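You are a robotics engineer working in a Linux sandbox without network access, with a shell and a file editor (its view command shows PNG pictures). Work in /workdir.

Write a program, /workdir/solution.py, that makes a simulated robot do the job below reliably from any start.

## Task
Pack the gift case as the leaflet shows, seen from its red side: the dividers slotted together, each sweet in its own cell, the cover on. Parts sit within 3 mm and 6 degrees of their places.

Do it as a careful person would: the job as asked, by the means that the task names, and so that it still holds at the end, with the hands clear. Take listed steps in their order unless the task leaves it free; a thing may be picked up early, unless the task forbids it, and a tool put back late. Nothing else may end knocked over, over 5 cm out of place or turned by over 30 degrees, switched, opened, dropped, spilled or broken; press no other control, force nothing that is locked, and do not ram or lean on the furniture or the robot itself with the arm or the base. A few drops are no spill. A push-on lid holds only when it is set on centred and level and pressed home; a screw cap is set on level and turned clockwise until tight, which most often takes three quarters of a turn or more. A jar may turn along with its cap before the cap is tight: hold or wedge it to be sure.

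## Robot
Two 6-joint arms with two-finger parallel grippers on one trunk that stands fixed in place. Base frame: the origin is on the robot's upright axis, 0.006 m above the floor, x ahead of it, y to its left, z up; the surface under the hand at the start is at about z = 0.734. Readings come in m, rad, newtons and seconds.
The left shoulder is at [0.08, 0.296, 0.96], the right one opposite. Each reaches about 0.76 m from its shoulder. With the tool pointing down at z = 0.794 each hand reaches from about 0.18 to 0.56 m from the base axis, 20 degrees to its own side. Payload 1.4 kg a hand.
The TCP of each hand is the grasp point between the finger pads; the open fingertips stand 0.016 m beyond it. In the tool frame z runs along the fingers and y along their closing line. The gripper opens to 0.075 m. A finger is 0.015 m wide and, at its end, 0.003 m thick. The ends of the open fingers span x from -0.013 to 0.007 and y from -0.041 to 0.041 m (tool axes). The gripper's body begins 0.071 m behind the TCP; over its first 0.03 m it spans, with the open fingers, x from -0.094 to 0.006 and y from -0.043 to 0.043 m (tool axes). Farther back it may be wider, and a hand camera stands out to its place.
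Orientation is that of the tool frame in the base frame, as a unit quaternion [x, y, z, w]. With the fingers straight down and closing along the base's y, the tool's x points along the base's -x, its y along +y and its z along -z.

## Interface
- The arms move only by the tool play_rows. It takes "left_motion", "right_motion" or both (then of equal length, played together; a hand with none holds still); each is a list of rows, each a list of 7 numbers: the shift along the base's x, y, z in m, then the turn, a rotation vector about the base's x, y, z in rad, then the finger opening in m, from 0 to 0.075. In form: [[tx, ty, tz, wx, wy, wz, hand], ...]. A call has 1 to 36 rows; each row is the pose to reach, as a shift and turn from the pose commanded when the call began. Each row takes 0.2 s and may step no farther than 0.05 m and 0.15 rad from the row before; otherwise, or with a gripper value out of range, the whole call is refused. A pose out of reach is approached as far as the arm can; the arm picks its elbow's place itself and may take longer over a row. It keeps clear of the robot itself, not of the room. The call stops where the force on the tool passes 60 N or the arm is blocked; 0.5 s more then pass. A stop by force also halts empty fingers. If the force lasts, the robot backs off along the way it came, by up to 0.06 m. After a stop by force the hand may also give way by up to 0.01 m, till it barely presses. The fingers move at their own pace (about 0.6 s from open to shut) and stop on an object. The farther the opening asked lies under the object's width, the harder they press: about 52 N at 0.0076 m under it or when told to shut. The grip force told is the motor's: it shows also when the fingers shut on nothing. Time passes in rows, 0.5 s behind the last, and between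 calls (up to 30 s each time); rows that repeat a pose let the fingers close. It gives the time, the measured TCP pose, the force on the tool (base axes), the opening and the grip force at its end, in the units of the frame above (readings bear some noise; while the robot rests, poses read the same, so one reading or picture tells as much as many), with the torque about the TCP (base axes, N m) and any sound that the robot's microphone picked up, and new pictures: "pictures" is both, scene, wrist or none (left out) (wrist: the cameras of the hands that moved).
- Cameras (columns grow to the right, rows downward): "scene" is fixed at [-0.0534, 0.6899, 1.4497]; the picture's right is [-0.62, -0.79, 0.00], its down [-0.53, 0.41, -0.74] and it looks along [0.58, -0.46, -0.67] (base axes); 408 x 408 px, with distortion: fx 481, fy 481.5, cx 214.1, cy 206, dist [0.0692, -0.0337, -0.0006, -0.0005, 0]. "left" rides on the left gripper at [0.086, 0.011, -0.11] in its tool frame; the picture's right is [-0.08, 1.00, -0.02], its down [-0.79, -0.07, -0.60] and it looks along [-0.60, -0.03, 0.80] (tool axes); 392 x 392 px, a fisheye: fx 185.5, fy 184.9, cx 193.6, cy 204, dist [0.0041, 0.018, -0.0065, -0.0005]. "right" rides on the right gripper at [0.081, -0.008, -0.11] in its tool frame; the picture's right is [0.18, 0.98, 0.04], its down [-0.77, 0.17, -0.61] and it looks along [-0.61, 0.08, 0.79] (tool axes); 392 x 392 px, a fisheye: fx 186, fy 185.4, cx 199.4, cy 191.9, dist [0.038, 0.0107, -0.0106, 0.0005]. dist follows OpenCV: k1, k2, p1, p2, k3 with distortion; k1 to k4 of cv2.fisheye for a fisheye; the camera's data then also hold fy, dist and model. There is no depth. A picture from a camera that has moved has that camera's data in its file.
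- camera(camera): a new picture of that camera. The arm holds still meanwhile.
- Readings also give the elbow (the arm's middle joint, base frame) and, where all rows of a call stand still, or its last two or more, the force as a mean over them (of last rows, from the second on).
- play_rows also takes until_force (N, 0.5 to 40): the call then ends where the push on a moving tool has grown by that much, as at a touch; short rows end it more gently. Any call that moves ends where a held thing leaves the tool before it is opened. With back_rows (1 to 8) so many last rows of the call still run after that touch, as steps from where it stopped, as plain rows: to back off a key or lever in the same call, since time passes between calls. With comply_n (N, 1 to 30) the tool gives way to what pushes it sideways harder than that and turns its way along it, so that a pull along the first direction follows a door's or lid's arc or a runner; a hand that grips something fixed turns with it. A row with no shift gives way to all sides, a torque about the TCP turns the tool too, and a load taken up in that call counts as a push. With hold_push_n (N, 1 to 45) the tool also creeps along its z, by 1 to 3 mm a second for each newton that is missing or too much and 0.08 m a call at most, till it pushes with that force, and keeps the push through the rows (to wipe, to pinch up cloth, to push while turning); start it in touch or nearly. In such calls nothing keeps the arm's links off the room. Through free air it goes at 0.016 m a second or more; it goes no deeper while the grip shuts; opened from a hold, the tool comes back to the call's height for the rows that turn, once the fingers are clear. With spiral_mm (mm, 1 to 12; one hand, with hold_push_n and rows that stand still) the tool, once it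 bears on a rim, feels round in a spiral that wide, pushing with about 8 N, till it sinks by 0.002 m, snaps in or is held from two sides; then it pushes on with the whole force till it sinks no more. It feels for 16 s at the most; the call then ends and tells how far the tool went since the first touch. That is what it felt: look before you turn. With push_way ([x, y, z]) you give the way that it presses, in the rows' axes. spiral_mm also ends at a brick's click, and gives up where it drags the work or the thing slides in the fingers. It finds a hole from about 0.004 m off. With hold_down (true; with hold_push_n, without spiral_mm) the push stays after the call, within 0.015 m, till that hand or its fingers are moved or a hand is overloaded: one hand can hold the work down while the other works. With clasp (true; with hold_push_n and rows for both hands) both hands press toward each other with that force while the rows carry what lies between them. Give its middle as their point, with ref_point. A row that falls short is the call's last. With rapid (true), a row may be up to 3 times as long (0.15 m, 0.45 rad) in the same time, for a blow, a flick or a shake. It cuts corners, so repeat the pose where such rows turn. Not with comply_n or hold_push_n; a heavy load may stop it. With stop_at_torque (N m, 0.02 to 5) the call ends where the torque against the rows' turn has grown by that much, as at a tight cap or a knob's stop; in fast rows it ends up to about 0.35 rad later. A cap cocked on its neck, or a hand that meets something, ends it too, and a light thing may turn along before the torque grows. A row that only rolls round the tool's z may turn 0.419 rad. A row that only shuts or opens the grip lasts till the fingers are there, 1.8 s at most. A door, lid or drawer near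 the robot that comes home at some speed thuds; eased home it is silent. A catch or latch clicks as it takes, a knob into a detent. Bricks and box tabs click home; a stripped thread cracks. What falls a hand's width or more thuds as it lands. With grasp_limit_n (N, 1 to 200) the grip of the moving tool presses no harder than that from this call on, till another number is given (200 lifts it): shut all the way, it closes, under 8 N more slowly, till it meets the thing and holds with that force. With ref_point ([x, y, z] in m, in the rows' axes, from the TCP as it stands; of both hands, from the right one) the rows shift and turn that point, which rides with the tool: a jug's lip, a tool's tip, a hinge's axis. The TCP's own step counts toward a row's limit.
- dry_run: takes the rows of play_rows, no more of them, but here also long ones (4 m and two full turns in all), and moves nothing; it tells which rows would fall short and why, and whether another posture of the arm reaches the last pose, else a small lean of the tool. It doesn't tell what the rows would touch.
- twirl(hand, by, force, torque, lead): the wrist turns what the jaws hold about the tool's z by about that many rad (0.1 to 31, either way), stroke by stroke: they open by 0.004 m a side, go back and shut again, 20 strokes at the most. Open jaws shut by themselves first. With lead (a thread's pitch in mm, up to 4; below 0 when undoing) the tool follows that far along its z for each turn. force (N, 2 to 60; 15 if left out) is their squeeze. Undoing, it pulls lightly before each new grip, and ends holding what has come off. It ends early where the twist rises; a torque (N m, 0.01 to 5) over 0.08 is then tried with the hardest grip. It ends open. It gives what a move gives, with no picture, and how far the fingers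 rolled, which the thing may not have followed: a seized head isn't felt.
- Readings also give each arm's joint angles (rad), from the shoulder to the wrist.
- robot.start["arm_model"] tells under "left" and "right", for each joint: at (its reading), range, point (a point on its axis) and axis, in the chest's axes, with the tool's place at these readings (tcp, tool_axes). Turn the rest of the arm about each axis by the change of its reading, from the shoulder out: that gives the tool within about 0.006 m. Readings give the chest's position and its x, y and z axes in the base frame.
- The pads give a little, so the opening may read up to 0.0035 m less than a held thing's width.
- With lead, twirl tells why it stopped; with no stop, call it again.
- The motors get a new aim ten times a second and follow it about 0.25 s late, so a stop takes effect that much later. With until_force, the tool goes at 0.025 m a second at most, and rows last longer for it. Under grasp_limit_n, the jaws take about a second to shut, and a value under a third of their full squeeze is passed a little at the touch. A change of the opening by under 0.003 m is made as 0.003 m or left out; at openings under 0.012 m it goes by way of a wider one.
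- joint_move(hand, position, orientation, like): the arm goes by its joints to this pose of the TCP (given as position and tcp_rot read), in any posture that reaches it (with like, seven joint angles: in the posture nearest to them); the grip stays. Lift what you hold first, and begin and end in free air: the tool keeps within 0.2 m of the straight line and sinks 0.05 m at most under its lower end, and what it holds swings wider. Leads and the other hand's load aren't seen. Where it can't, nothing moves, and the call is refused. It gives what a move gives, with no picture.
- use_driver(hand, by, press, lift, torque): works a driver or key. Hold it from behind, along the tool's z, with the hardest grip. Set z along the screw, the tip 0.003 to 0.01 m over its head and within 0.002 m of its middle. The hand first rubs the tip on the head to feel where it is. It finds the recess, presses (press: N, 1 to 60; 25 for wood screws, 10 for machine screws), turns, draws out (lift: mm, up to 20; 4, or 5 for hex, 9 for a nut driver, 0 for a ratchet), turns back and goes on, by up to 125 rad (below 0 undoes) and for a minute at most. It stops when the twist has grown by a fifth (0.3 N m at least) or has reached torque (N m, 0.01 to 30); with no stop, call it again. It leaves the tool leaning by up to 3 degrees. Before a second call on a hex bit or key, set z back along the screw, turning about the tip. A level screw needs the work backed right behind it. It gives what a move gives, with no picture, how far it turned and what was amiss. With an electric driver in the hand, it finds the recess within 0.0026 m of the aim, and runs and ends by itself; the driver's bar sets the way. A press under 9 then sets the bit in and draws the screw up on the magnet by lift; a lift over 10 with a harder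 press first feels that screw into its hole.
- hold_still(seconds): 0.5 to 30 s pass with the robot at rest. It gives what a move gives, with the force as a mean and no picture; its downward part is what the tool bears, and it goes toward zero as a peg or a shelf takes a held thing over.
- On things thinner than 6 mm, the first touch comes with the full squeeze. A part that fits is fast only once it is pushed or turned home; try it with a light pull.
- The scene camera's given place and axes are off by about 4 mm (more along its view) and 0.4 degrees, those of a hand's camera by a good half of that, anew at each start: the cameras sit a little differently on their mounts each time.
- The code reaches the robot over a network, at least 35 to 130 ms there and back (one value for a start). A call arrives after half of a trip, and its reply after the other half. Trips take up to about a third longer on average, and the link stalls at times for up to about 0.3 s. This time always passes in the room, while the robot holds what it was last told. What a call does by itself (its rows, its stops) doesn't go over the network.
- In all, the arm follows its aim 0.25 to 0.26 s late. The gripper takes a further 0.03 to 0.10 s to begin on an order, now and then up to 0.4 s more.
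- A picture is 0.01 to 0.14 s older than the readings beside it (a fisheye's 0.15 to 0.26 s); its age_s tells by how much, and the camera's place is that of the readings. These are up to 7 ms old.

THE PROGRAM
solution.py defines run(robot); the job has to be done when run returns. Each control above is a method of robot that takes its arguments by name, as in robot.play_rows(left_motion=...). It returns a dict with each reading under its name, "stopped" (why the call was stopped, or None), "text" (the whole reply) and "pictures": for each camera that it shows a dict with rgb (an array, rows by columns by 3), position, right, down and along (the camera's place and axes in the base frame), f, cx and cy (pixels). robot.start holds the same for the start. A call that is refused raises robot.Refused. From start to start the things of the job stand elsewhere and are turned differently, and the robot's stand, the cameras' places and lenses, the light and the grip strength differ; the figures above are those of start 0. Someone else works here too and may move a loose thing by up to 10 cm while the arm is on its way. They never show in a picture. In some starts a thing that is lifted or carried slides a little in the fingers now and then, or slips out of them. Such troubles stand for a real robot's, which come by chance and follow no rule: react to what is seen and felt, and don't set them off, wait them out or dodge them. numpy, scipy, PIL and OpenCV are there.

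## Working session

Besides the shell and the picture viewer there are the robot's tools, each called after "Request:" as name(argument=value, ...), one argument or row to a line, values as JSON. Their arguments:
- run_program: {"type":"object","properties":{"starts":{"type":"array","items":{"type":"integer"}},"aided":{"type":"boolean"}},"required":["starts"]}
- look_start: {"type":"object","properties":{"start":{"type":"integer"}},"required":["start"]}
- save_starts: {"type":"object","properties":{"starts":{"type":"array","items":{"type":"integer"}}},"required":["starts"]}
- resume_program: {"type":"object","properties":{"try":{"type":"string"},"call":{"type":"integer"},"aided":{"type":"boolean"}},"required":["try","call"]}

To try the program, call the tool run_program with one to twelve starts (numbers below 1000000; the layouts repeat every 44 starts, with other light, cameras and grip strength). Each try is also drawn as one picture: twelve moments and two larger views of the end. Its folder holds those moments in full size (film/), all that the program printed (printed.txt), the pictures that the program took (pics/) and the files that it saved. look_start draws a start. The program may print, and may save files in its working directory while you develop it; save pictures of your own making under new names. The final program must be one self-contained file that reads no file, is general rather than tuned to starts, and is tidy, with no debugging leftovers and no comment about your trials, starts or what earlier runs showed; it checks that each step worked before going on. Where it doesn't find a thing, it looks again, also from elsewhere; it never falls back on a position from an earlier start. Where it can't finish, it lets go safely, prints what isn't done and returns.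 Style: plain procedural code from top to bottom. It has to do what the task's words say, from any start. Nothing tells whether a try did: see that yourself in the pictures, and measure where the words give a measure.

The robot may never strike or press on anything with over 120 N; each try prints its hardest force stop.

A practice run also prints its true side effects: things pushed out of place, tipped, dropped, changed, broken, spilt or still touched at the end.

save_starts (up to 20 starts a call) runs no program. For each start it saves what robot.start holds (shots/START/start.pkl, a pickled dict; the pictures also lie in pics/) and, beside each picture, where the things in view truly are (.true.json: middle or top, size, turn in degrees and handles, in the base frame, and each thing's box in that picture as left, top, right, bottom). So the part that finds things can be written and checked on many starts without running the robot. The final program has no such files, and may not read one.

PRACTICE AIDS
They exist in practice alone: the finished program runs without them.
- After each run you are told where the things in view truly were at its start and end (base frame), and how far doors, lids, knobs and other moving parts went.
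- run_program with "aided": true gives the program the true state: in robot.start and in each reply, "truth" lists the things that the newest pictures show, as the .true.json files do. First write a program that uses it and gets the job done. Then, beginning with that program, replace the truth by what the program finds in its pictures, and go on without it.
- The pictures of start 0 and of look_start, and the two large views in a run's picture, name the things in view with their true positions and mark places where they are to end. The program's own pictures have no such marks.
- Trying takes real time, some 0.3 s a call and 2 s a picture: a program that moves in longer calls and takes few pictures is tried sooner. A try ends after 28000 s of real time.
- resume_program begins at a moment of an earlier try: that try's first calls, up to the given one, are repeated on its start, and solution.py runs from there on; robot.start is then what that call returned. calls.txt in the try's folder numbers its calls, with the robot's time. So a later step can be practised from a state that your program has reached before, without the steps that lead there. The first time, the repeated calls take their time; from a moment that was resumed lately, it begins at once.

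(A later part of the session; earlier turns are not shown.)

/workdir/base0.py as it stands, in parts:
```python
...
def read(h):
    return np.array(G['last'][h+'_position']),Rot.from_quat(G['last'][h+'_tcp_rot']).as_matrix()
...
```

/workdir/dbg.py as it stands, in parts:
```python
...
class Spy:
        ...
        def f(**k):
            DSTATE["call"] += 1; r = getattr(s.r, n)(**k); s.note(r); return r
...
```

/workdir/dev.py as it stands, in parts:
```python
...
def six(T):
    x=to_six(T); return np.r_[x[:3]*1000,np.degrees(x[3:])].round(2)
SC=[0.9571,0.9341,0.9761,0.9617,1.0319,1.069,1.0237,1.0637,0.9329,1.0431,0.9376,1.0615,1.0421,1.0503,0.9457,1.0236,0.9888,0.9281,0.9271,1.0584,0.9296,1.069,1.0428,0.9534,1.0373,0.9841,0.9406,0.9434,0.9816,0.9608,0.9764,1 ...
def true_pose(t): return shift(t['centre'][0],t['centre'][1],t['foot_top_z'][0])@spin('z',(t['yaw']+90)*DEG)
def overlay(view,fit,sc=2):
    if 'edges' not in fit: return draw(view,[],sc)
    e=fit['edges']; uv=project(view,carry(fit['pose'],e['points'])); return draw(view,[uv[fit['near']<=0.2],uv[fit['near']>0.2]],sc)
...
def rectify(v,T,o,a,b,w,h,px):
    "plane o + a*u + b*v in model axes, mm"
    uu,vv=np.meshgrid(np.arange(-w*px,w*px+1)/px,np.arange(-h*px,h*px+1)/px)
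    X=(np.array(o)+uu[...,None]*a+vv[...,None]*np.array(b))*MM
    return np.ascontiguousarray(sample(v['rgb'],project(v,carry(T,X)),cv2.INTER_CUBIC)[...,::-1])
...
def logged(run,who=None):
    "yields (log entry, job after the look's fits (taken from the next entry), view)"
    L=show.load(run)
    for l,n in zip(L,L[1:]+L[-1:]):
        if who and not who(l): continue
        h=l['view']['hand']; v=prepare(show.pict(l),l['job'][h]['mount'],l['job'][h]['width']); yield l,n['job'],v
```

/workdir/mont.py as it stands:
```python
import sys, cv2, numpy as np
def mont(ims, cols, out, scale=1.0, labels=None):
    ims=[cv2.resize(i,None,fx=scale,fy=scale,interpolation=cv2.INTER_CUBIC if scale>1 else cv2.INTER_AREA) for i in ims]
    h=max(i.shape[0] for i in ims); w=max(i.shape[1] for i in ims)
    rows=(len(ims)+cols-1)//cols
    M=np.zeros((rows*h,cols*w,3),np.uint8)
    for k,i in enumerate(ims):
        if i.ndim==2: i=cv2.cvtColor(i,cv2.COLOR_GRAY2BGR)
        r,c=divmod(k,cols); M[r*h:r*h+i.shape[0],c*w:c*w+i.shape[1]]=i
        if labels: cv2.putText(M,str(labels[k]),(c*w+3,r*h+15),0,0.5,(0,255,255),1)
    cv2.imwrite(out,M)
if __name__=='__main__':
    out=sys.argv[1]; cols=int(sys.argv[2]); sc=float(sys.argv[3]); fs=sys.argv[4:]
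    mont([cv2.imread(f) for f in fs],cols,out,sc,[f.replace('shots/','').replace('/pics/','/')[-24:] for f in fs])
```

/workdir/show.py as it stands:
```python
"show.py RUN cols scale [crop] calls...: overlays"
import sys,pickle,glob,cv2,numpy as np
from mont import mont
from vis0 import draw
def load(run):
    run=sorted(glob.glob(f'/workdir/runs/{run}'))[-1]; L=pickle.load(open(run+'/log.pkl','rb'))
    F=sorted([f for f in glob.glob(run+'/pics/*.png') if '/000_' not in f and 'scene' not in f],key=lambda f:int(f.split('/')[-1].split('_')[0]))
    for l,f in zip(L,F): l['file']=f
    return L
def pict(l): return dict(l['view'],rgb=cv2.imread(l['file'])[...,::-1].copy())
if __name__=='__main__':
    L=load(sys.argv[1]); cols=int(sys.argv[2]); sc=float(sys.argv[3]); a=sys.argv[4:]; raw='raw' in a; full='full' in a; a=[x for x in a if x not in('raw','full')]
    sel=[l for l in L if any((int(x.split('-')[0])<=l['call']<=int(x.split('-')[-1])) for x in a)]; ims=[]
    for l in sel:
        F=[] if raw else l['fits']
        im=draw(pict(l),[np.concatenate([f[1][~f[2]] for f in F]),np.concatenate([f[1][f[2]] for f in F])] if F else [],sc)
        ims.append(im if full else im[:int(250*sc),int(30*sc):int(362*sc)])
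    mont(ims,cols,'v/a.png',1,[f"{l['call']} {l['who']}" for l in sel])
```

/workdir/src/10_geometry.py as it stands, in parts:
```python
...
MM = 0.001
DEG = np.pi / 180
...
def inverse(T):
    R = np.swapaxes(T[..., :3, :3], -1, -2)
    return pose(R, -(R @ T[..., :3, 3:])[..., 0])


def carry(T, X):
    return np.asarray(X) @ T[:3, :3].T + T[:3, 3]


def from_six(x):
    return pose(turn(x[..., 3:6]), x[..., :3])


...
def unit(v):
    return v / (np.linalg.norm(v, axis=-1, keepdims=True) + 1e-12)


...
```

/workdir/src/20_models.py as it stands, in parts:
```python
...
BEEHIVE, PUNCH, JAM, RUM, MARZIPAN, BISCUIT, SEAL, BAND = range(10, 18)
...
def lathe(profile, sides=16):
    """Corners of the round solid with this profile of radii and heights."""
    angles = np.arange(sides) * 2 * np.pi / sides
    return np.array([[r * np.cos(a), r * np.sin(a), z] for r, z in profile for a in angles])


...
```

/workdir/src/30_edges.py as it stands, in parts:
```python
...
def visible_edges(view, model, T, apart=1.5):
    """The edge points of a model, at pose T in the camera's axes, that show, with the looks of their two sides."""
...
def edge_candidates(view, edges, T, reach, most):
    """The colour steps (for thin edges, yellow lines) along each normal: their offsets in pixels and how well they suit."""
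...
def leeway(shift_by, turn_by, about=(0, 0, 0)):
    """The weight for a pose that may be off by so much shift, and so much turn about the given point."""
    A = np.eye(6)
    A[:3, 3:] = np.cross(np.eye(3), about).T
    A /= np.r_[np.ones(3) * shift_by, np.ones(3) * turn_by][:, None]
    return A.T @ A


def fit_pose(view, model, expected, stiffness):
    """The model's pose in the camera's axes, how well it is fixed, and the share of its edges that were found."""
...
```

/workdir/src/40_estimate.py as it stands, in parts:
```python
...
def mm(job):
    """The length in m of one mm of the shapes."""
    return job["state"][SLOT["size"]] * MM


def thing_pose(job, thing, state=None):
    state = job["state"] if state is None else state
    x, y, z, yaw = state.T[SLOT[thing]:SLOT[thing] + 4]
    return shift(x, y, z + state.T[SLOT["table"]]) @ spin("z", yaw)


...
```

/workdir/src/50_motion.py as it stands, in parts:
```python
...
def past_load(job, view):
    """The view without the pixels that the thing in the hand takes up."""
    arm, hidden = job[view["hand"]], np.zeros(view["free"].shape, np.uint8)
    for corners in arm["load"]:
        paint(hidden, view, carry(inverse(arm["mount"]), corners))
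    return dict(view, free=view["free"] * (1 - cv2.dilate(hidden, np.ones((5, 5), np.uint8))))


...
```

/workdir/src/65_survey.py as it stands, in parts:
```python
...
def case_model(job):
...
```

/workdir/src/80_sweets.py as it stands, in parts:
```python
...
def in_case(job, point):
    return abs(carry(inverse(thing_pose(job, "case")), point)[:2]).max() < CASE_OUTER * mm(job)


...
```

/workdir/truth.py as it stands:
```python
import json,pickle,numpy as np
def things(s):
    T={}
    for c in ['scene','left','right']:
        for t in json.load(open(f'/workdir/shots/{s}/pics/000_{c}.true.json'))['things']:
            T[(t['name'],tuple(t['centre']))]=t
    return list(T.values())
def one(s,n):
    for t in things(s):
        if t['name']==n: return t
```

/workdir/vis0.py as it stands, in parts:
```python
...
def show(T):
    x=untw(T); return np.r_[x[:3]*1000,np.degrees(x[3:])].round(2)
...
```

```bash
cd /workdir && cat >> dev.py <<'E'
KINDS={'bee':BEEHIVE,'pun':PUNCH,'jam':JAM,'rum':RUM,'mar':MARZIPAN}
def true_case(L,upto):
    c=[t for l in L if l['call']<=upto for t in (l['truth'] or []) if t['name']=='gift case'][-1]
    return true_pose(c),c['size'][0]/184
E
cat > t2.py <<'E'
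exec(open('dev.py').read())
for run in sys.argv[1:]:
    L=show.load(run); s=SC[int(run.split('start')[1])%44]*MM
    for l in L:
        if l['who']!='watch_sweet': continue
        F={f[0]:f for f in l['fits']}; W,_=true_case(L,l['call'])
        if 'held' not in F or 'case' not in F: print(l['call'],'nofit'); continue
        est=(inverse(F['case'][3])@F['held'][3])[:3,3]/MM; pri=(inverse(F['case'][3])@F['held'][4])[:3,3]/MM
        t=min([t for t in l['truth'] if t['name'][:3] in KINDS],key=lambda t:np.linalg.norm(carry(inverse(W),t['centre'])/s-est))
        tr=carry(inverse(W),[*t['centre'][:2],t['foot_top_z'][0]])/s
        print(run[-2:],l['call'],l['view']['hand'][0],t['name'][:3],round(l['job'][l['view']['hand']]['width']/s,1),(est-tr).round(1),(pri-est).round(1),t['tilt'],round(F['held'][2].mean(),2),round(F['case'][2].mean(),2),end=' | ' if l['call']%1==0 and est[2]>33 else '\n')
E
python3 t2.py 014_start20 014_start24 014_start30 | sed -E 's/  +/ /g; s/\[ /[/g'; python3 show.py 014_start20 3 1.5 225 236 330; python3 - <<'E'
import show
L=show.load('/014_start20'[1:])
for t in L[5]['truth']:
    if t['name'][:3] in ('bee','pun','jam','rum','mar'): print(t['name'],t['size'],t['foot_top_z'])
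print(L[-1]['job']['state'][36])
E
```

```text
20 155 r jam 34.6 [1. 0.3 0.6] [-0. 0. -0.1] 1 0.31 0.71 | 20 159 r jam 34.6 [0.5 0.7 0.7] [0.1 -0.1 0.2] 0 0.33 0.7
20 179 r jam 34.0 [-2.8 -0.2 2.3] [-0.2 0. 0.2] 1 0.51 0.74 | 20 182 r jam 34.0 [-2.1 0.2 2.9] [-0.2 0. 0.1] 1 0.51 0.76
20 205 r jam 34.6 [-1.3 -0.1 1.7] [0.1 -0. 0.3] 0 0.43 0.77 | 20 207 r jam 34.6 [-1.6 0.1 1.4] [-0.1 -0. 0.2] 0 0.38 0.74 | 20 234 l pun 29.8 [-2.2 4. 0.8] [0.2 -0.2 1.6] 1 0.64 0.42 | 20 236 l pun 29.8 [-3.1 3.6 1. ] [0. -0. 0.1] 0 0.55 0.46
20 296 r pun 30.1 [1.5 -1.2 1.5] [0.1 0. 0.5] 0 0.0 0.64 | 20 298 r pun 30.1 [1.7 -1.5 1.4] [0. -0. 0.1] 0 0.0 0.62 | 20 327 r pun 27.8 [-4.8 0.6 6.7] [0.2 -0. 0.9] 8 0.7 0.66 | 20 330 r pun 27.8 [-4.9 0.7 6.6] [-0. -0. 0.] 8 0.5 0.65
20 358 r pun 27.4 [-2.8 -0.2 0.7] [0.1 -0. 0.4] 1 0.88 0.67 | 20 361 r pun 27.4 [-2.8 -0.4 0.5] [0. 0. 0.2] 1 0.75 0.67
20 383 r pun 27.1 [-1.2 -0.6 -0.8] [0.4 -0. 1.6] 0 0.89 0.7 | 20 385 r pun 27.1 [-1.5 0.3 -1. ] [0. 0. 0.1] 0 0.89 0.67 | 20 418 l bee 34.6 [-0.6 4.1 0.8] [-0.1 -0. 0.3] 1 0.55 0.26 | 20 421 l bee 34.6 [-0.4 4.1 0.6] [-0.1 0. 0.1] 1 0.49 0.29
20 462 l pun 29.3 [-1.6 1.3 0.5] [0.2 -0.2 1.5] 1 0.3 0.48 | 20 465 l pun 29.3 [-1. 2.3 -0.1] [0.2 -0.2 1.5] 1 0.3 0.38
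20 506 r pun 27.4 [0. 0.4 2.7] [-0.5 0. -1.1] 1 0.18 0.55 | 20 509 r pun 27.4 [-1.1 -0.4 1.6] [0.3 -0.1 0.6] 1 0.73 0.56
20 531 l mar 31.9 [-0.9 1.6 1.5] [0.2 -0.2 1. ] 1 0.22 0.46 | 20 535 l mar 31.9 [-0.4 2.6 3. ] [-0.2 0.2 -0.9] 1 0.32 0.42 | 20 566 r mar 31.3 [-1.2 1.3 0.4] [-0.2 -0. -0.7] 1 0.5 0.62 | 20 569 r mar 31.3 [-1.7 0.7 0.9] [-0.2 -0.1 -0.6] 0 0.25 0.55
24 245 l jam 35.2 [0.2 -0.8 0.1] [-0. 0. -0.5] 0 0.25 0.58 | 24 247 l jam 35.2 [-0.4 -0.7 1.8] [-0. 0.1 -1.1] 1 0.25 0.52 | 24 273 r pun 29.6 [3.4 0.6 -1. ] [-0. -0. -0.1] 1 0.7 0.59 | 24 275 r pun 29.6 [3.8 1.1 -1.2] [0. 0. 0.2] 1 0.5 0.55
24 296 r pun 30.6 [-0.6 1. 0.2] [0.1 0. 0.3] 1 0.82 0.68 | 24 299 r pun 30.6 [-0.7 0.7 0.5] [0.1 -0. -0.1] 1 0.91 0.65
24 320 r pun 30.6 [0.5 1. -0. ] [0.1 0.1 0.7] 1 0.92 0.67 | 24 323 r pun 30.6 [0.8 0.9 -0.3] [0. -0. 0.] 0 0.75 0.66
24 346 l bee 34.5 [0.5 1.5 0.4] [-0.1 0.1 -0.2] 0 0.6 0.58 | 24 351 l bee 34.5 [0.4 1.2 0.7] [-0. 0.1 -0. ] 0 0.57 0.55
24 379 l pun 29.3 [-0.7 1.9 -0.6] [0.1 -0.1 1.2] 0 0.5 0.56 | 24 382 l pun 29.3 [-1.6 1.8 -0.6] [0. -0. 0.3] 0 0.5 0.52
24 404 r pun 30.3 [2.1 -0.2 -0.3] [0.3 0. 0.7] 1 0.08 0.7 | 24 407 r pun 30.3 [1.2 0.2 -0.3] [0.3 -0. 0.8] 0 0.17 0.72
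24 428 r mar 33.6 [2.6 -0.7 -0.1] [-0.1 -0.1 -0.5] 1 0.68 0.61 | 24 431 r mar 33.6 [2.3 -0.9 -1.1] [0.1 0. 0.8] 0 0.19 0.6
24 453 r mar 34.2 [0.2 -0.4 1. ] [-0.1 -0. -0.4] 0 0.56 0.67 | 24 456 r mar 34.2 [-0.3 0. 1.5] [-0. 0. -0.3] 0 0.5 0.64
24 485 r rum 35.2 [0.8 -0.9 0.4] [0.1 0.3 -0.5] 0 0.78 0.69 | 24 488 r rum 35.2 [0.5 -1.1 1.2] [0.3 0.3 -0.1] 0 0.74 0.68
24 515 l bee 34.9 [0.2 -0.4 2.9] [-0.1 0.1 -0.4] 0 0.56 0.48 | 24 518 l bee 34.9 [-0.9 -0.5 1.6] [0.2 -0.2 -0. ] 0 0.45 0.41
24 543 l bee 34.9 [0.2 -0.8 1.6] [-0. -0. 0.9] 0 0.52 0.39 | 24 547 l bee 34.9 [0.2 -0.5 0.6] [-0.2 0. 0. ] 0 0.49 0.41
24 577 l bee 34.9 [1.6 -3.2 -1.2] [0.1 -0. 1.3] 0 0.55 0.42 | 24 580 l bee 34.9 [2. -2.9 -1.3] [-0.1 0.1 0.2] 1 0.49 0.42
24 614 l bee 35.2 [-0.7 -0.2 -0. ] [0.4 -0.5 0.5] 0 0.5 0.36 | 24 616 l bee 35.2 [-0.9 -0. -0.1] [0.5 -0.5 -0.2] 0 0.57 0.39
24 652 l rum 34.5 [-0.2 -1.3 0.8] [0.3 -0.1 -0.6] 0 0.39 0.5 | 24 657 l rum 34.5 [-0.6 -0.7 1. ] [0.1 -0.2 0.2] 0 0.26 0.53
24 679 l rum 34.5 [-0.2 -0.3 0.3] [-0.1 0.1 -1.1] 0 0.52 0.47 | 24 682 l rum 34.5 [-1.3 0.5 0.5] [0.1 -0.2 0.2] 0 0.37 0.5
24 709 l jam 33.9 [-1.4 0.8 1.6] [-0.3 0.3 -0.4] 0 0.62 0.37 | 24 714 l jam 33.9 [-0.8 0.8 1.2] [-0.2 0.2 0.4] 0 0.82 0.42
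30 154 r jam 34.8 [-0.6 0.7 1.1] [-0. 0. 0.] 1 0.27 0.91 | 30 157 r jam 34.8 [-0.3 0.7 1. ] [0.1 0.1 -0.1] 1 0.32 0.92
30 179 r pun 29.0 [-1.5 0.5 -0.5] [0. 0. 0.5] 0 1.0 0.91 | 30 182 r pun 29.0 [-1.4 0.3 0.3] [-0. 0. 0.1] 0 1.0 0.92
30 205 r bee 34.4 [-1.8 -0. 0.4] [-0.2 0. -0. ] 1 0.49 0.88 | 30 208 r bee 34.4 [-1.1 -0.1 -0.3] [0.1 -0. -0. ] 0 0.6 0.86
30 234 r pun 29.5 [-2.2 -1.3 -0.3] [-0. 0. 0.1] 1 0.27 0.64 | 30 236 r pun 29.5 [-1.4 -0.9 -0.5] [0. 0. 0.4] 1 0.09 0.65
30 254 r pun 29.7 [-0.2 -0.4 -0.9] [0.4 -0. 1.1] 0 0.45 0.69 | 30 258 r pun 29.7 [-0.4 -1.2 -1.5] [0.1 -0. 0.2] 0 0.25 0.68
30 282 l mar 32.9 [1. -2.6 0.1] [-0. -0. 0.3] 0 0.59 0.69 | 30 285 l mar 32.9 [0.1 -2.1 0.5] [-0. 0. 0.1] 0 0.65 0.63
30 314 l rum 34.8 [-0.2 -1.9 1.2] [0. -0.1 -0.3] 0 0.36 0.4 | 30 317 l rum 34.8 [-0.8 -0.8 0.9] [0. -0.2 0. ] 0 0.72 0.32
30 346 r bee 34.6 [1.9 0.3 -0.2] [-0.1 -0.1 -0.4] 0 0.49 0.89 | 30 348 r bee 34.6 [1.6 -0.2 -0.6] [0. 0. 0.1] 0 0.42 0.91
30 371 l rum 35.2 [-1.2 -0.4 1.8] [0.2 -0.2 -0.6] 1 0.77 0.67 | 30 374 l rum 35.2 [-1.1 -1.2 1.8] [0.1 -0.2 -0.1] 1 0.83 0.6
30 397 r rum 34.4 [0.5 -1.3 0.3] [0.2 0.1 -0.8] 0 0.91 0.83 | 30 400 r rum 34.4 [-0.8 -0.4 0.6] [0.4 0. 0.2] 0 0.84 0.83
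30 432 l jam 34.0 [0.1 -3.5 1.1] [-0.3 0.2 -0.8] 0 0.67 0.54 | 30 434 l jam 34.0 [0.4 -4.2 2.2] [-0.1 0.2 -0.3] 0 0.5 0.55 | beehive sweet [0.033, 0.033, 0.028] [0.735, 0.763]
punch cake [0.033, 0.033, 0.025] [0.735, 0.76]
jam biscuit [0.033, 0.033, 0.022] [0.735, 0.756]
rum ball [0.033, 0.033, 0.027] [0.735, 0.762]
marzipan dome [0.033, 0.033, 0.026] [0.735, 0.761]
punch cake [0.033, 0.033, 0.025] [0.735, 0.76]
jam biscuit [0.033, 0.033, 0.022] [0.735, 0.756]
rum ball [0.033, 0.033, 0.027] [0.735, 0.762]
beehive sweet [0.033, 0.033, 0.028] [0.735, 0.763]
0.927944561874211
```

View /workdir/v/a.png

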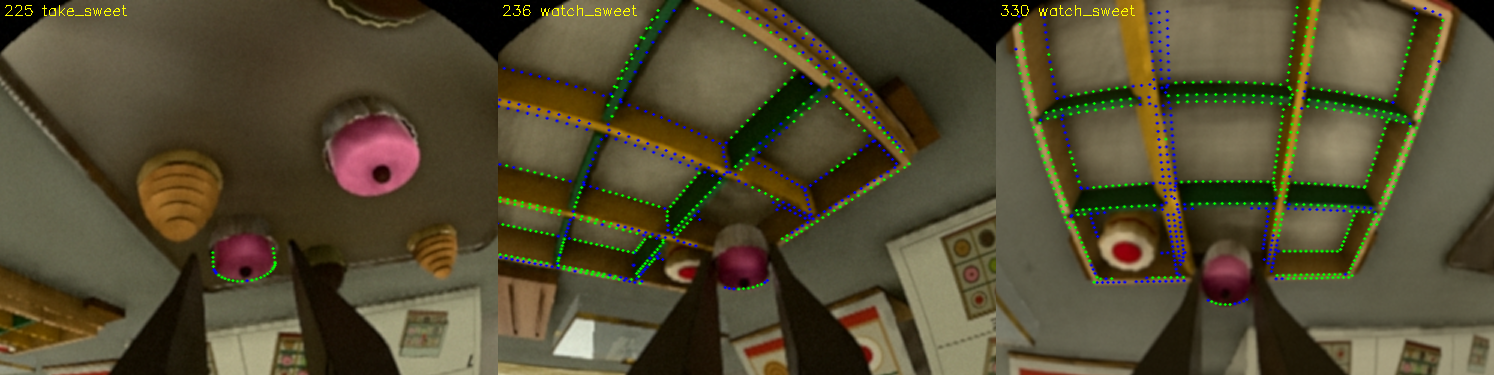

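```bash
cd /workdir && cat > t3.py <<'E'
exec(open('dev.py').read())
ims=[]
for run,calls in (('014_start20',(234,418,462,531,296)),('014_start24',(273,379,428,577,614)),('014_start30',(282,314,432,234))):
    L=show.load(run); s=SC[int(run.split('start')[1])%44]*MM
    for l,_,v in logged(run,lambda l:l['call'] in calls):
        F={f[0]:f for f in l['fits']}; W,_=true_case(L,l['call']); job=l['job']; h=v['hand']
        job[h]['load']=[carry(job[h]['mount'],carry(F['held'][3],lathe([(18,0),(18,30)],8)*MM)*mm(job)/MM)]
        fit=fit_pose(past_load(job,v),case_model(job),F['case'][3],leeway(4*MM,2*DEG))
        est=(inverse(F['case'][3])@F['held'][3])[:3,3]/MM; est2=(inverse(fit['pose'])@F['held'][3])[:3,3]/MM
        t=min([t for t in l['truth'] if t['name'][:3] in KINDS],key=lambda t:np.linalg.norm(carry(inverse(W),t['centre'])/s-est))
        tr=carry(inverse(W),[*t['centre'][:2],t['foot_top_z'][0]])/s
        print(run[-2:],l['call'],h[0],(est-tr).round(1),(est2-tr).round(1),round(F['case'][2].mean(),2),round(fit['share'],2),six(inverse(F['case'][4])@fit['pose']).round(1),np.degrees(v['joints']).round())
E
python3 t3.py | sed -E 's/  +/ /g; s/\[ /[/g'
```

```text
20 234 l [-2.2 4. 0.8] [-2.3 0.5 -0. ] 0.42 0.51 [1.1 3.5 1.6 -0.7 0.3 0.3] [38. 64. 50. 38. 88. -0.]
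20 296 r [1.5 -1.2 1.5] [1.5 -1.4 1.5] 0.64 0.64 [-0.4 2.6 -1.2 -0.2 0. -0. ] [28. 58. 59. 48. 99. 24.]
20 418 l [-0.6 4.1 0.8] [-0.7 1.3 1. ] 0.26 0.44 [1.2 4.2 -0.5 0.2 0. -0.1] [34. 58. 60. 37. 85. -5.]
20 462 l [-1.6 1.3 0.5] [-1.4 1. 0. ] 0.48 0.46 [-0.5 0.2 1.2 -0.8 0. 0. ] [46. 61. 55. 35. 90. 6.]
20 531 l [-0.9 1.6 1.5] [-0.8 -0.9 1.2] 0.46 0.44 [0.8 2.7 0.9 -1.2 0. -0.3] [42. 60. 56. 43. 89. 2.]
24 273 r [3.4 0.6 -1. ] [3.5 0.9 -1.2] 0.59 0.6 [-0.8 -0.5 -0. 0.4 -0.4 -0.1] [29. 44. 88. 17. 108. 31.]
24 379 l [-0.7 1.9 -0.6] [-0.8 1.7 -0.7] 0.56 0.6 [-0.8 -0.2 1. 0.4 -0.2 0.9] [47. 61. 54. 32. 88. -4.]
24 428 r [2.6 -0.7 -0.1] [2.6 -0.8 0. ] 0.61 0.62 [-0.4 0.7 -0.5 -0.2 0.3 0.1] [33. 37. 98. 19. 108. 36.]
24 577 l [1.6 -3.2 -1.2] [2.1 -4. -1.9] 0.42 0.46 [-1. -0.7 0.5 -0.7 -0.3 -0.4] [51. 58. 58. 40. 90. -0.]
24 614 l [-0.7 -0.2 -0. ] [-0.2 -1.8 -0.8] 0.36 0.43 [-0.2 0.1 0.5 -0.8 -0.5 -0.4] [51. 58. 58. 39. 91. -0.]
30 234 r [-2.2 -1.3 -0.3] [-2.1 -1.3 -0.2] 0.64 0.63 [1.4 1.3 -0.3 -0.2 0.3 -0.2] [18. 33. 112. -9. 106. 16.]
30 282 l [1. -2.6 0.1] [0.9 -2.4 0.1] 0.69 0.71 [1.5 -1.3 -0.1 0.3 -0.1 0.1] [43. 64. 57. 12. 96. 6.]
30 314 l [-0.2 -1.9 1.2] [-0.2 1.2 1.1] 0.4 0.5 [0.2 -2.8 -1.3 0.5 -0.1 0.1] [36. 63. 55. 25. 81. -11.]
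30 432 l [0.1 -3.5 1.1] [1.1 1.9 -0.6] 0.54 0.56 [-1.4 -2.7 -1.6 1.6 0.4 1. ] [40. 62. 52. 39. 86. -9.]
```

```bash
cd /workdir && cat > t4.py <<'E'
exec(open('dev.py').read())
best={}
for run in ('014_start20','014_start24','014_start30'):
    L=show.load(run); s=SC[int(run.split('start')[1])%44]*MM
    for l in L:
        if l['who'] not in('take_sweet',): continue
        T=l['fits'][0][3]; eye=inverse(T)[:3,3]; sl=np.degrees(np.arccos(unit(eye)[2]))
        p=thing_pose(l['job'],'item')[:3,3]
        if in_case(l['job'],p): continue
        kind=min(l['job']['sweets'],key=lambda w:np.linalg.norm(w['point']-p))['kind']
        best.setdefault(kind,{}).setdefault(run,[]).append((sl,l['call'],l,T))
ims=[];names=[]
for run in ('014_start24','014_start30'):
  for kind in sorted(best):
    sl,c,l,T=max(best[kind][run],key=lambda x:x[0]); eye=inverse(T)[:3,3]; a=unit(np.cross([0,0,1],eye)); b=-unit(np.cross(eye-[0,0,0.014],a))
    im=rectify(show.pict(l),T,[0,0,14],a,b,24,22,6); im=np.clip(im*1.7,0,255).astype(np.uint8)
    for k in range(-20,21,10): cv2.line(im,(144+6*k,0),(144+6*k,6),(255,255,255)); cv2.line(im,(0,132+6*k),(6,132+6*k),(255,255,255))
    ims.append(im); names.append(f'{c} {sl:.0f}')
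mont(ims,5,'v/a.png',1,names)
E
python3 t4.py
```

```text
(no output)
```

View /workdir/v/a.png

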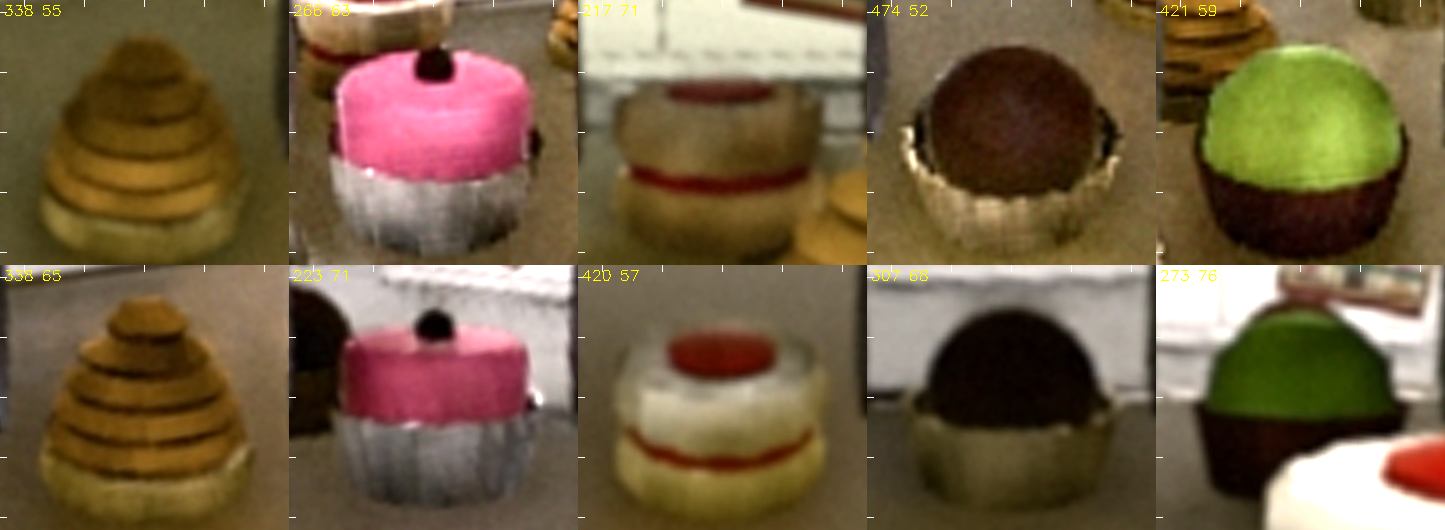

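```bash
cd /workdir && cat > t3.py <<'E'
exec(open('dev.py').read())
ims=[]
for run,calls in (('014_start20',(418,)),('014_start24',(577,)),('014_start30',(314,432))):
    for l,_,v in logged(run,lambda l:l['call'] in calls):
        F={f[0]:f for f in l['fits']}; job=l['job']; h=v['hand']
        job[h]['load']=[carry(job[h]['mount'],carry(F['held'][3],lathe([(18,0),(18,30)],8)*MM)*mm(job)/MM)]
        fit=fit_pose(past_load(job,v),case_model(job),F['case'][3],leeway(4*MM,2*DEG)); print(v['grey'])
        ims.append(overlay(v,fit,2)[:420])
mont(ims,2,'v/a.png',1)
E
python3 t3.py
```

```text
[ 0.016 -0.251  4.444]
[ 0.019 -0.116  4.554]
[ 0.041 -0.046  4.631]
[ 0.038 -0.041  4.784]
```

View /workdir/v/a.png

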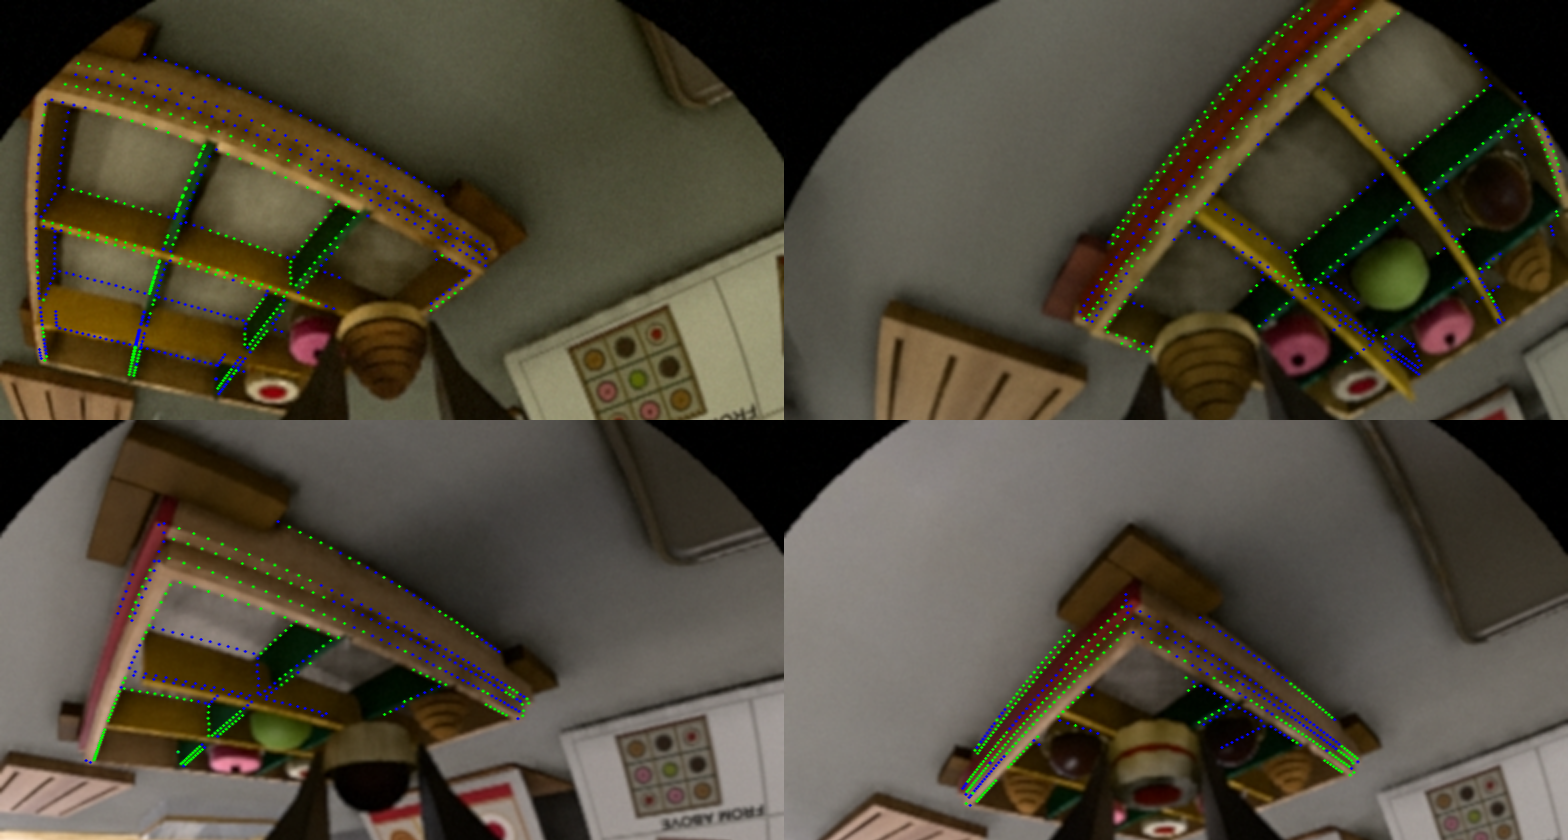

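```bash
cd /workdir && cat > t3.py <<'E'
exec(open('dev.py').read())
ims=[]; rng=np.random.default_rng(1)
for run,calls in (('014_start20',(418,)),('014_start24',(577,)),('014_start30',(314,432))):
    for l,_,v in logged(run,lambda l:l['call'] in calls):
        F={f[0]:f for f in l['fits']}; job=l['job']; h=v['hand']
        job[h]['load']=[carry(job[h]['mount'],carry(F['held'][3],lathe([(18,0),(18,30)],8)*MM)*mm(job)/MM)]
        m=case_model(job); w=past_load(job,v)
        fits=[fit_pose(w,m,F['case'][3]@from_six(rng.normal(size=6)*np.repeat([2*MM,0.7*DEG],3)),leeway(6*MM,3*DEG)) for k in range(12)]
        fits.sort(key=lambda f:-f['near'].sum()); print([round(f['near'].sum()) for f in fits],six(inverse(F['case'][4])@fits[0]['pose']),v['f'],v['dist'],v['cx'],v['cy'])
        fit=fits[0]; e=visible_edges(w,m,fit['pose']); p,me=edge_candidates(w,e,fit['pose'],2,1)
        ims.append(overlay(v,dict(fit,edges=e,near=me[:,0]*(abs(p[:,0])<1)),2)[:420])
mont(ims,2,'v/a.png',1)
E
python3 t3.py
```

```text
[199, 198, 198, 198, 161, 156, 155, 155, 155, 155, 155, 148] [ 1.23  4.17 -0.52  0.25  0.05 -0.12] 205.6 [ 0.017  0.009 -0.011  0.001] 192.4 202.7
[136, 128, 128, 127, 127, 127, 126, 126, 126, 126, 126, 126] [-0.99 -1.07  0.49 -0.63 -0.41 -0.44] 201.0 [ 0.001  0.008 -0.013  0.001] 203.6 200.4
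[151, 150, 150, 150, 150, 149, 147, 147, 147, 147, 147, 146] [ 0.23 -2.88 -1.36  0.49 -0.07  0.13] 202.8 [ 0.024  0.026 -0.008  0.001] 192.0 201.8
[179, 174, 168, 167, 167, 167, 167, 167, 167, 166, 166, 166] [-1.19 -2.39 -1.06  0.43 -0.11  0.32] 202.8 [ 0.024  0.026 -0.008  0.001] 192.0 201.8
```

View /workdir/v/a.png

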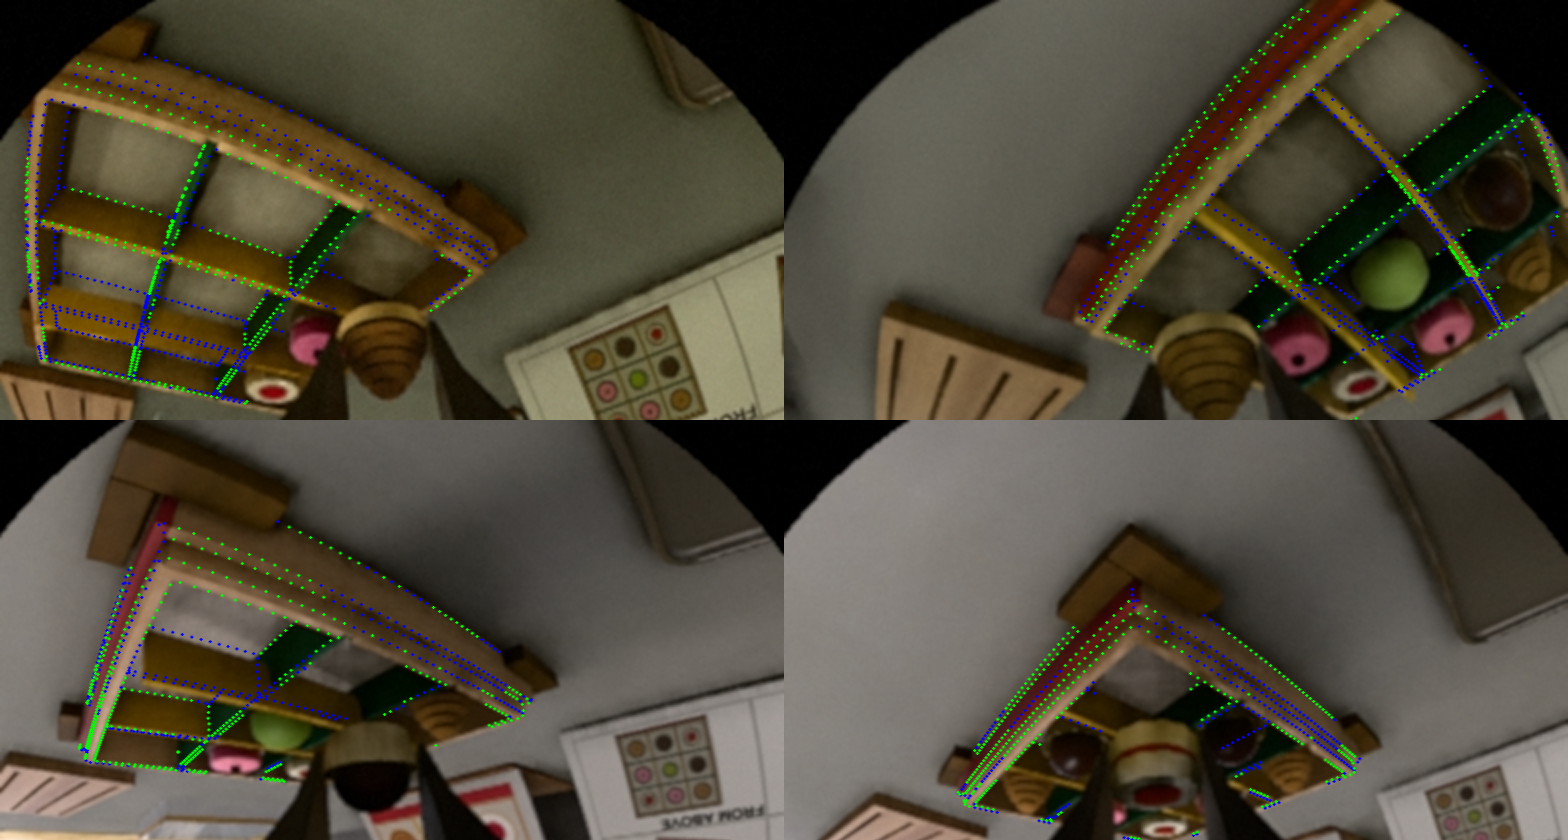

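```bash
cd /workdir && cat > t3.py <<'E'
exec(open('dev.py').read())
ims=[]
for run,calls in (('014_start20',(418,605)),('014_start24',(577,)),('014_start30',(314,330))):
    L=show.load(run); s=SC[int(run.split('start')[1])%44]*MM
    for l,_,v in logged(run,lambda l:l['call'] in calls):
        F={f[0]:f for f in l['fits']}; W,_=true_case(L,l['call'])
        print(run,l['call'],[(t['name'][:4],(carry(inverse(W),t['centre'])/s).round().tolist(),t['tilt'],t['yaw']) for t in l['truth'] if 'gold' in t['name']], [c.mean(0).round(1).tolist() for c,m in l['job']['packed'][3::4]])
        im=rectify(v,F['case'][3],[0,0,26],[0,-1,0],[-1,0,0],100,100,2); im=np.clip(im*1.5,0,255).astype(np.uint8)
        for k in (-83,-28,28,83):
            for j in range(0,400,20): cv2.circle(im,(200+2*k,j),1,(255,255,0),-1); cv2.circle(im,(j,200+2*k),1,(255,255,0),-1)
        ims.append(im)
mont(ims,3,'v/a.png',1)
E
python3 t3.py
```

```text
014_start20 418 [('gold', [0.0, 28.0, 15.0], 0, -179.0), ('gold', [0.0, -26.0, 23.0], 11, 176.0)] [[28.1, 0.0, 10.8], [-28.1, 0.0, 10.8], [0.0, 28.1, 21.0], [0.0, -28.1, 21.0]]
014_start20 605 [('gold', [-1.0, 28.0, 15.0], 0, -180.0), ('gold', [0.0, -28.0, 15.0], 6, -180.0)] [[28.1, 0.0, 10.8], [-28.1, 0.0, 10.8], [0.0, 28.1, 21.0], [0.0, -28.1, 21.0]]
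014_start24 577 [('gold', [2.0, 28.0, 15.0], 0, 173.0), ('gold', [0.0, -30.0, 22.0], 5, 168.0)] [[28.1, 0.0, 10.8], [-28.1, 0.0, 10.8], [0.0, 28.1, 21.0], [0.0, -28.1, 21.0]]
014_start30 314 [('gold', [0.0, 33.0, 24.0], 9, 165.0), ('gold', [-1.0, -28.0, 15.0], 0, 175.0)] [[28.1, 0.0, 10.8], [-28.1, 0.0, 10.8], [0.0, 28.1, 21.0], [0.0, -28.1, 21.0]]
014_start30 330 [('gold', [-1.0, 29.0, 15.0], 4, 174.0), ('gold', [-2.0, -28.0, 15.0], 0, 174.0)] [[28.1, 0.0, 10.8], [-28.1, 0.0, 10.8], [0.0, 28.1, 21.0], [0.0, -28.1, 21.0]]
```

View /workdir/v/a.png

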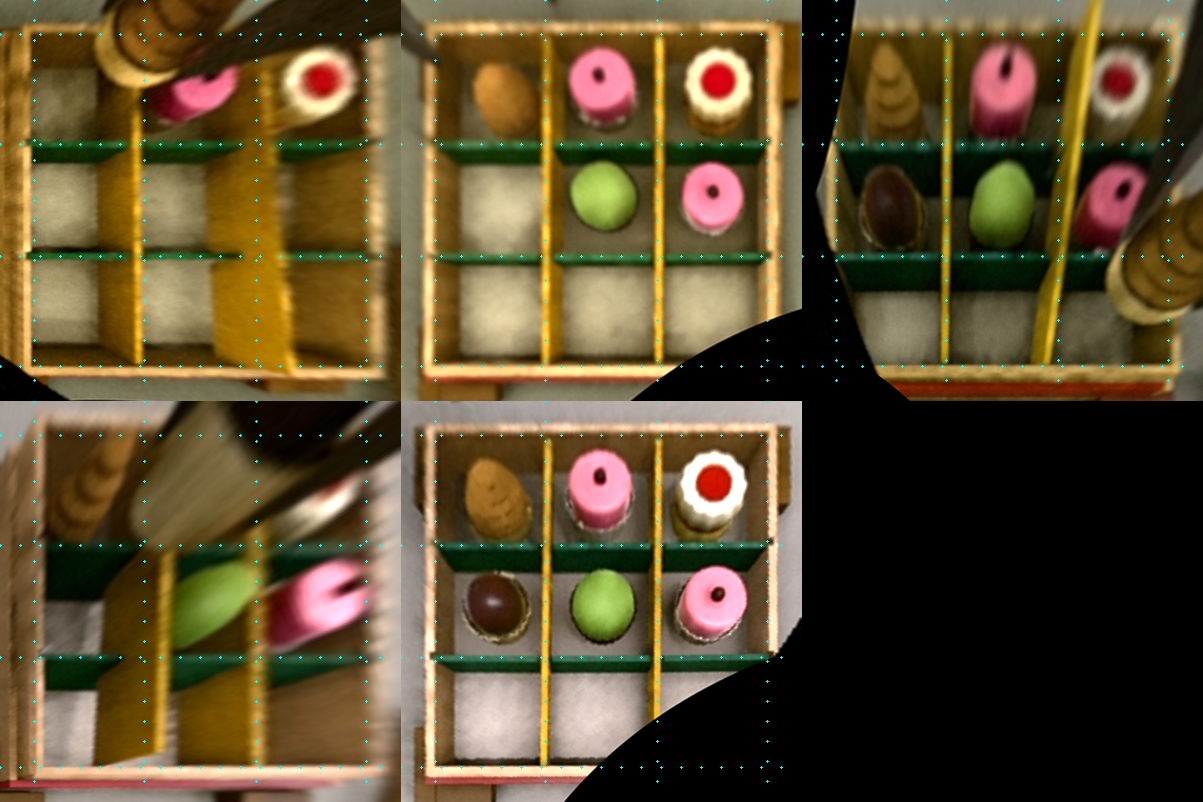

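```bash
cd /workdir && cat > t5.py <<'E'
exec(open('dev.py').read())
for run in sys.argv[1:]:
    L=show.load(run); s=SC[int(run.split('start')[1])%44]*MM; out=[]
    for l in L:
        if l['call']<100: continue
        W,_=true_case(L,l['call']); bad=[]
        for t in l['truth']:
            if t['name'] in('gold divider','green divider'):
                p=carry(inverse(W),t['centre'])/s
                if abs(p[:2]).max()<60 and (p[2]>16.6 or t['tilt']>2): bad.append(f"{t['name'][:2]}{p[1]:.0f}z{p[2]:.0f}t{t['tilt']}")
        out.append(f"{l['call']}{l['view']['hand'][0]}{l['who'][0]}:"+','.join(bad) if bad else '.')
    print(run,' '.join(out))
E
python3 t5.py 014_start20 014_start24 014_start30
```

```text
014_start20 101rw:go25z61t1 . . . . . 128rw:go-29z60t0 . . . . . . 165rl:go-28z15t3 168rt:go-28z15t3 172rt:go-28z15t3 . . . . . . . . . . . . . . . . . . . . . . 296rw:go-17z58t0 298rw:go-15z43t0 309rl:go-14z37t1 312rt:go-14z37t1 316rt:go-32z27t47 327rw:go-32z24t33 330rw:go-32z24t33 341rl:go-27z23t8 344rt:go-27z23t8 347rt:go-27z23t8 358rw:go-26z23t5 361rw:go-26z23t5 369rl:go-26z23t5 372rt:go-26z23t5 375rt:go-26z23t6 383rw:go-26z23t11 385rw:go-26z23t11 391rl:go-26z23t11 394rt:go-26z23t11 397rt:go-26z23t11 401rl:go-26z23t11 404ll:go-26z23t11 407lt:go-26z23t11 410lt:go-26z23t11 418lw:go-26z23t11 421lw:go-26z23t11 429ll:gr0z15t3,go-26z23t10 431ll:gr0z15t3,go-26z23t10 433ll:gr0z15t3,go-26z23t10 436lt:gr0z15t3,go-26z23t10 438ll:gr0z15t3,go-26z23t10 440ll:gr0z15t3,go-26z23t10 442ll:gr0z15t3,go-26z23t10 445lt:gr0z15t3,go-26z23t10 447ll:gr0z15t3,go-26z23t10 449ll:gr0z15t3,go-26z23t10 452lt:gr0z15t3,go-26z23t10 455lt:gr0z15t3,go-26z23t10 462lw:gr0z15t3,go-26z23t10 465lw:gr0z15t3,go-26z23t10 475rl:go-27z23t16 478rt:go-27z23t16 481rt:gr1z15t3,go-27z23t14 489rl:go-27z23t7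 492rt:go-27z23t7 495rt:go-27z23t7 506rw:go-27z23t9 509rw:go-27z23t9 515rl:go-27z23t9 518ll:go-27z23t9 521lt:go-27z23t9 524lt:go-27z23t9 531lw:go-27z23t9 535lw:go-27z23t9 . . . . . 555rt:gr1z15t3 . . 575rl:go-28z15t6 578rt:go-28z15t6 580rl:go-28z15t6 583rt:go-28z15t6 585rl:go-28z15t6 588rt:go-28z15t6 590rl:go-28z15t6 593rt:go-28z15t6 595rl:go-28z15t6 598rt:go-28z15t6 600rl:go-28z15t6 603rt:go-28z15t6 605rl:go-28z15t6 608rt:go-28z15t6 610rl:go-28z15t6 613rt:go-28z15t6 615rl:go-28z15t6 618rt:go-28z15t6
014_start24 . . . . . 125rw:go-25z56t1 . . . . . . . . . . . . . . . . . . . . . . . . . . . . . . . . . . . . . . . . . . . . . . . . . . . . . . . . . . . . . . . . . . . . . . . . . . . . . . . . . . . . . . . . . . . 524ll:go-31z22t5 526ll:go-31z22t5 528ll:go-31z22t5 531lt:go-31z22t5 535lt:go-31z22t5 543lw:go-31z22t5 547lw:go-31z22t5 554ll:go-30z22t5 557lt:go-30z22t5 559ll:go-30z22t5 562lt:go-30z22t5 564ll:go-30z22t5 567lt:go-30z22t5 570lt:go-30z22t5 577lw:go-30z22t5 580lw:go-30z22t5 587ll:go-30z22t5 589ll:go-30z22t5 592lt:go-30z22t5 594ll:go-30z22t5 596ll:go-30z22t5 598ll:go-30z22t5 601lt:go-30z22t5 605lt:go-30z22t5 614lw:go-30z22t5 616lw:go-30z22t5 625ll:go-30z22t5 627ll:go-30z22t5 629ll:go-30z22t5 631ll:go-30z22t5 633ll:go-30z22t5 635ll:go-30z22t5 637ll:go-30z22t5 640lt:go-30z22t5 644lt:go-30z22t5 652lw:go-30z22t5 657lw:go-30z22t5 663ll:go-28z15t3 666lt:go-28z15t3 669lt:go-28z15t3 679lw:go-28z15t3 682lw:go-28z15t3 . . . . . . . . . . . . . . . . . . . . . . . .
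014_start30 100rw:go27z58t0 . . . . . 126rw:go-29z53t0 . . . . . . . . . . . . . . . . . . 215rl:go33z23t6,gr2z15t3 217rl:go33z23t6,gr2z15t3 220rt:go33z23t6,gr2z15t3 223rt:go33z23t6,gr2z15t3 234rw:go33z23t6,gr2z15t3 236rw:go33z23t6,gr2z15t3 241rl:go33z23t6,gr2z15t3 244rt:go33z23t6,gr2z15t3 247rt:go33z23t6,gr2z15t3 254rw:go33z23t6,gr2z15t3 258rw:go33z23t6,gr2z15t3 264rl:go33z23t6,gr2z15t3 267ll:go33z23t6,gr2z15t3 270lt:go33z23t6,gr2z15t3 273lt:go33z23t6,gr2z15t3 282lw:go33z23t6,gr2z15t3 285lw:go33z23t6,gr2z15t3 298rl:go33z24t9,gr-0z15t3 301ll:go33z24t9,gr-0z15t3 304lt:go33z24t9,gr-0z15t3 307lt:go33z24t9,gr-0z15t3 314lw:go33z24t9,gr-0z15t3 317lw:go33z24t9,gr-0z15t3 330rl:go29z15t4 332rl:go29z15t4 335rt:go29z15t4 338rt:go29z15t4 346rw:go29z15t4 348rw:go29z15t4 354rl:go28z15t3 357ll:go28z15t3 360lt:go28z15t3 363lt:go28z15t3 371lw:go28z15t3 374lw:go28z15t3 . . . . . . . . . . . . . . . . . . . . . . . . . . . .
```

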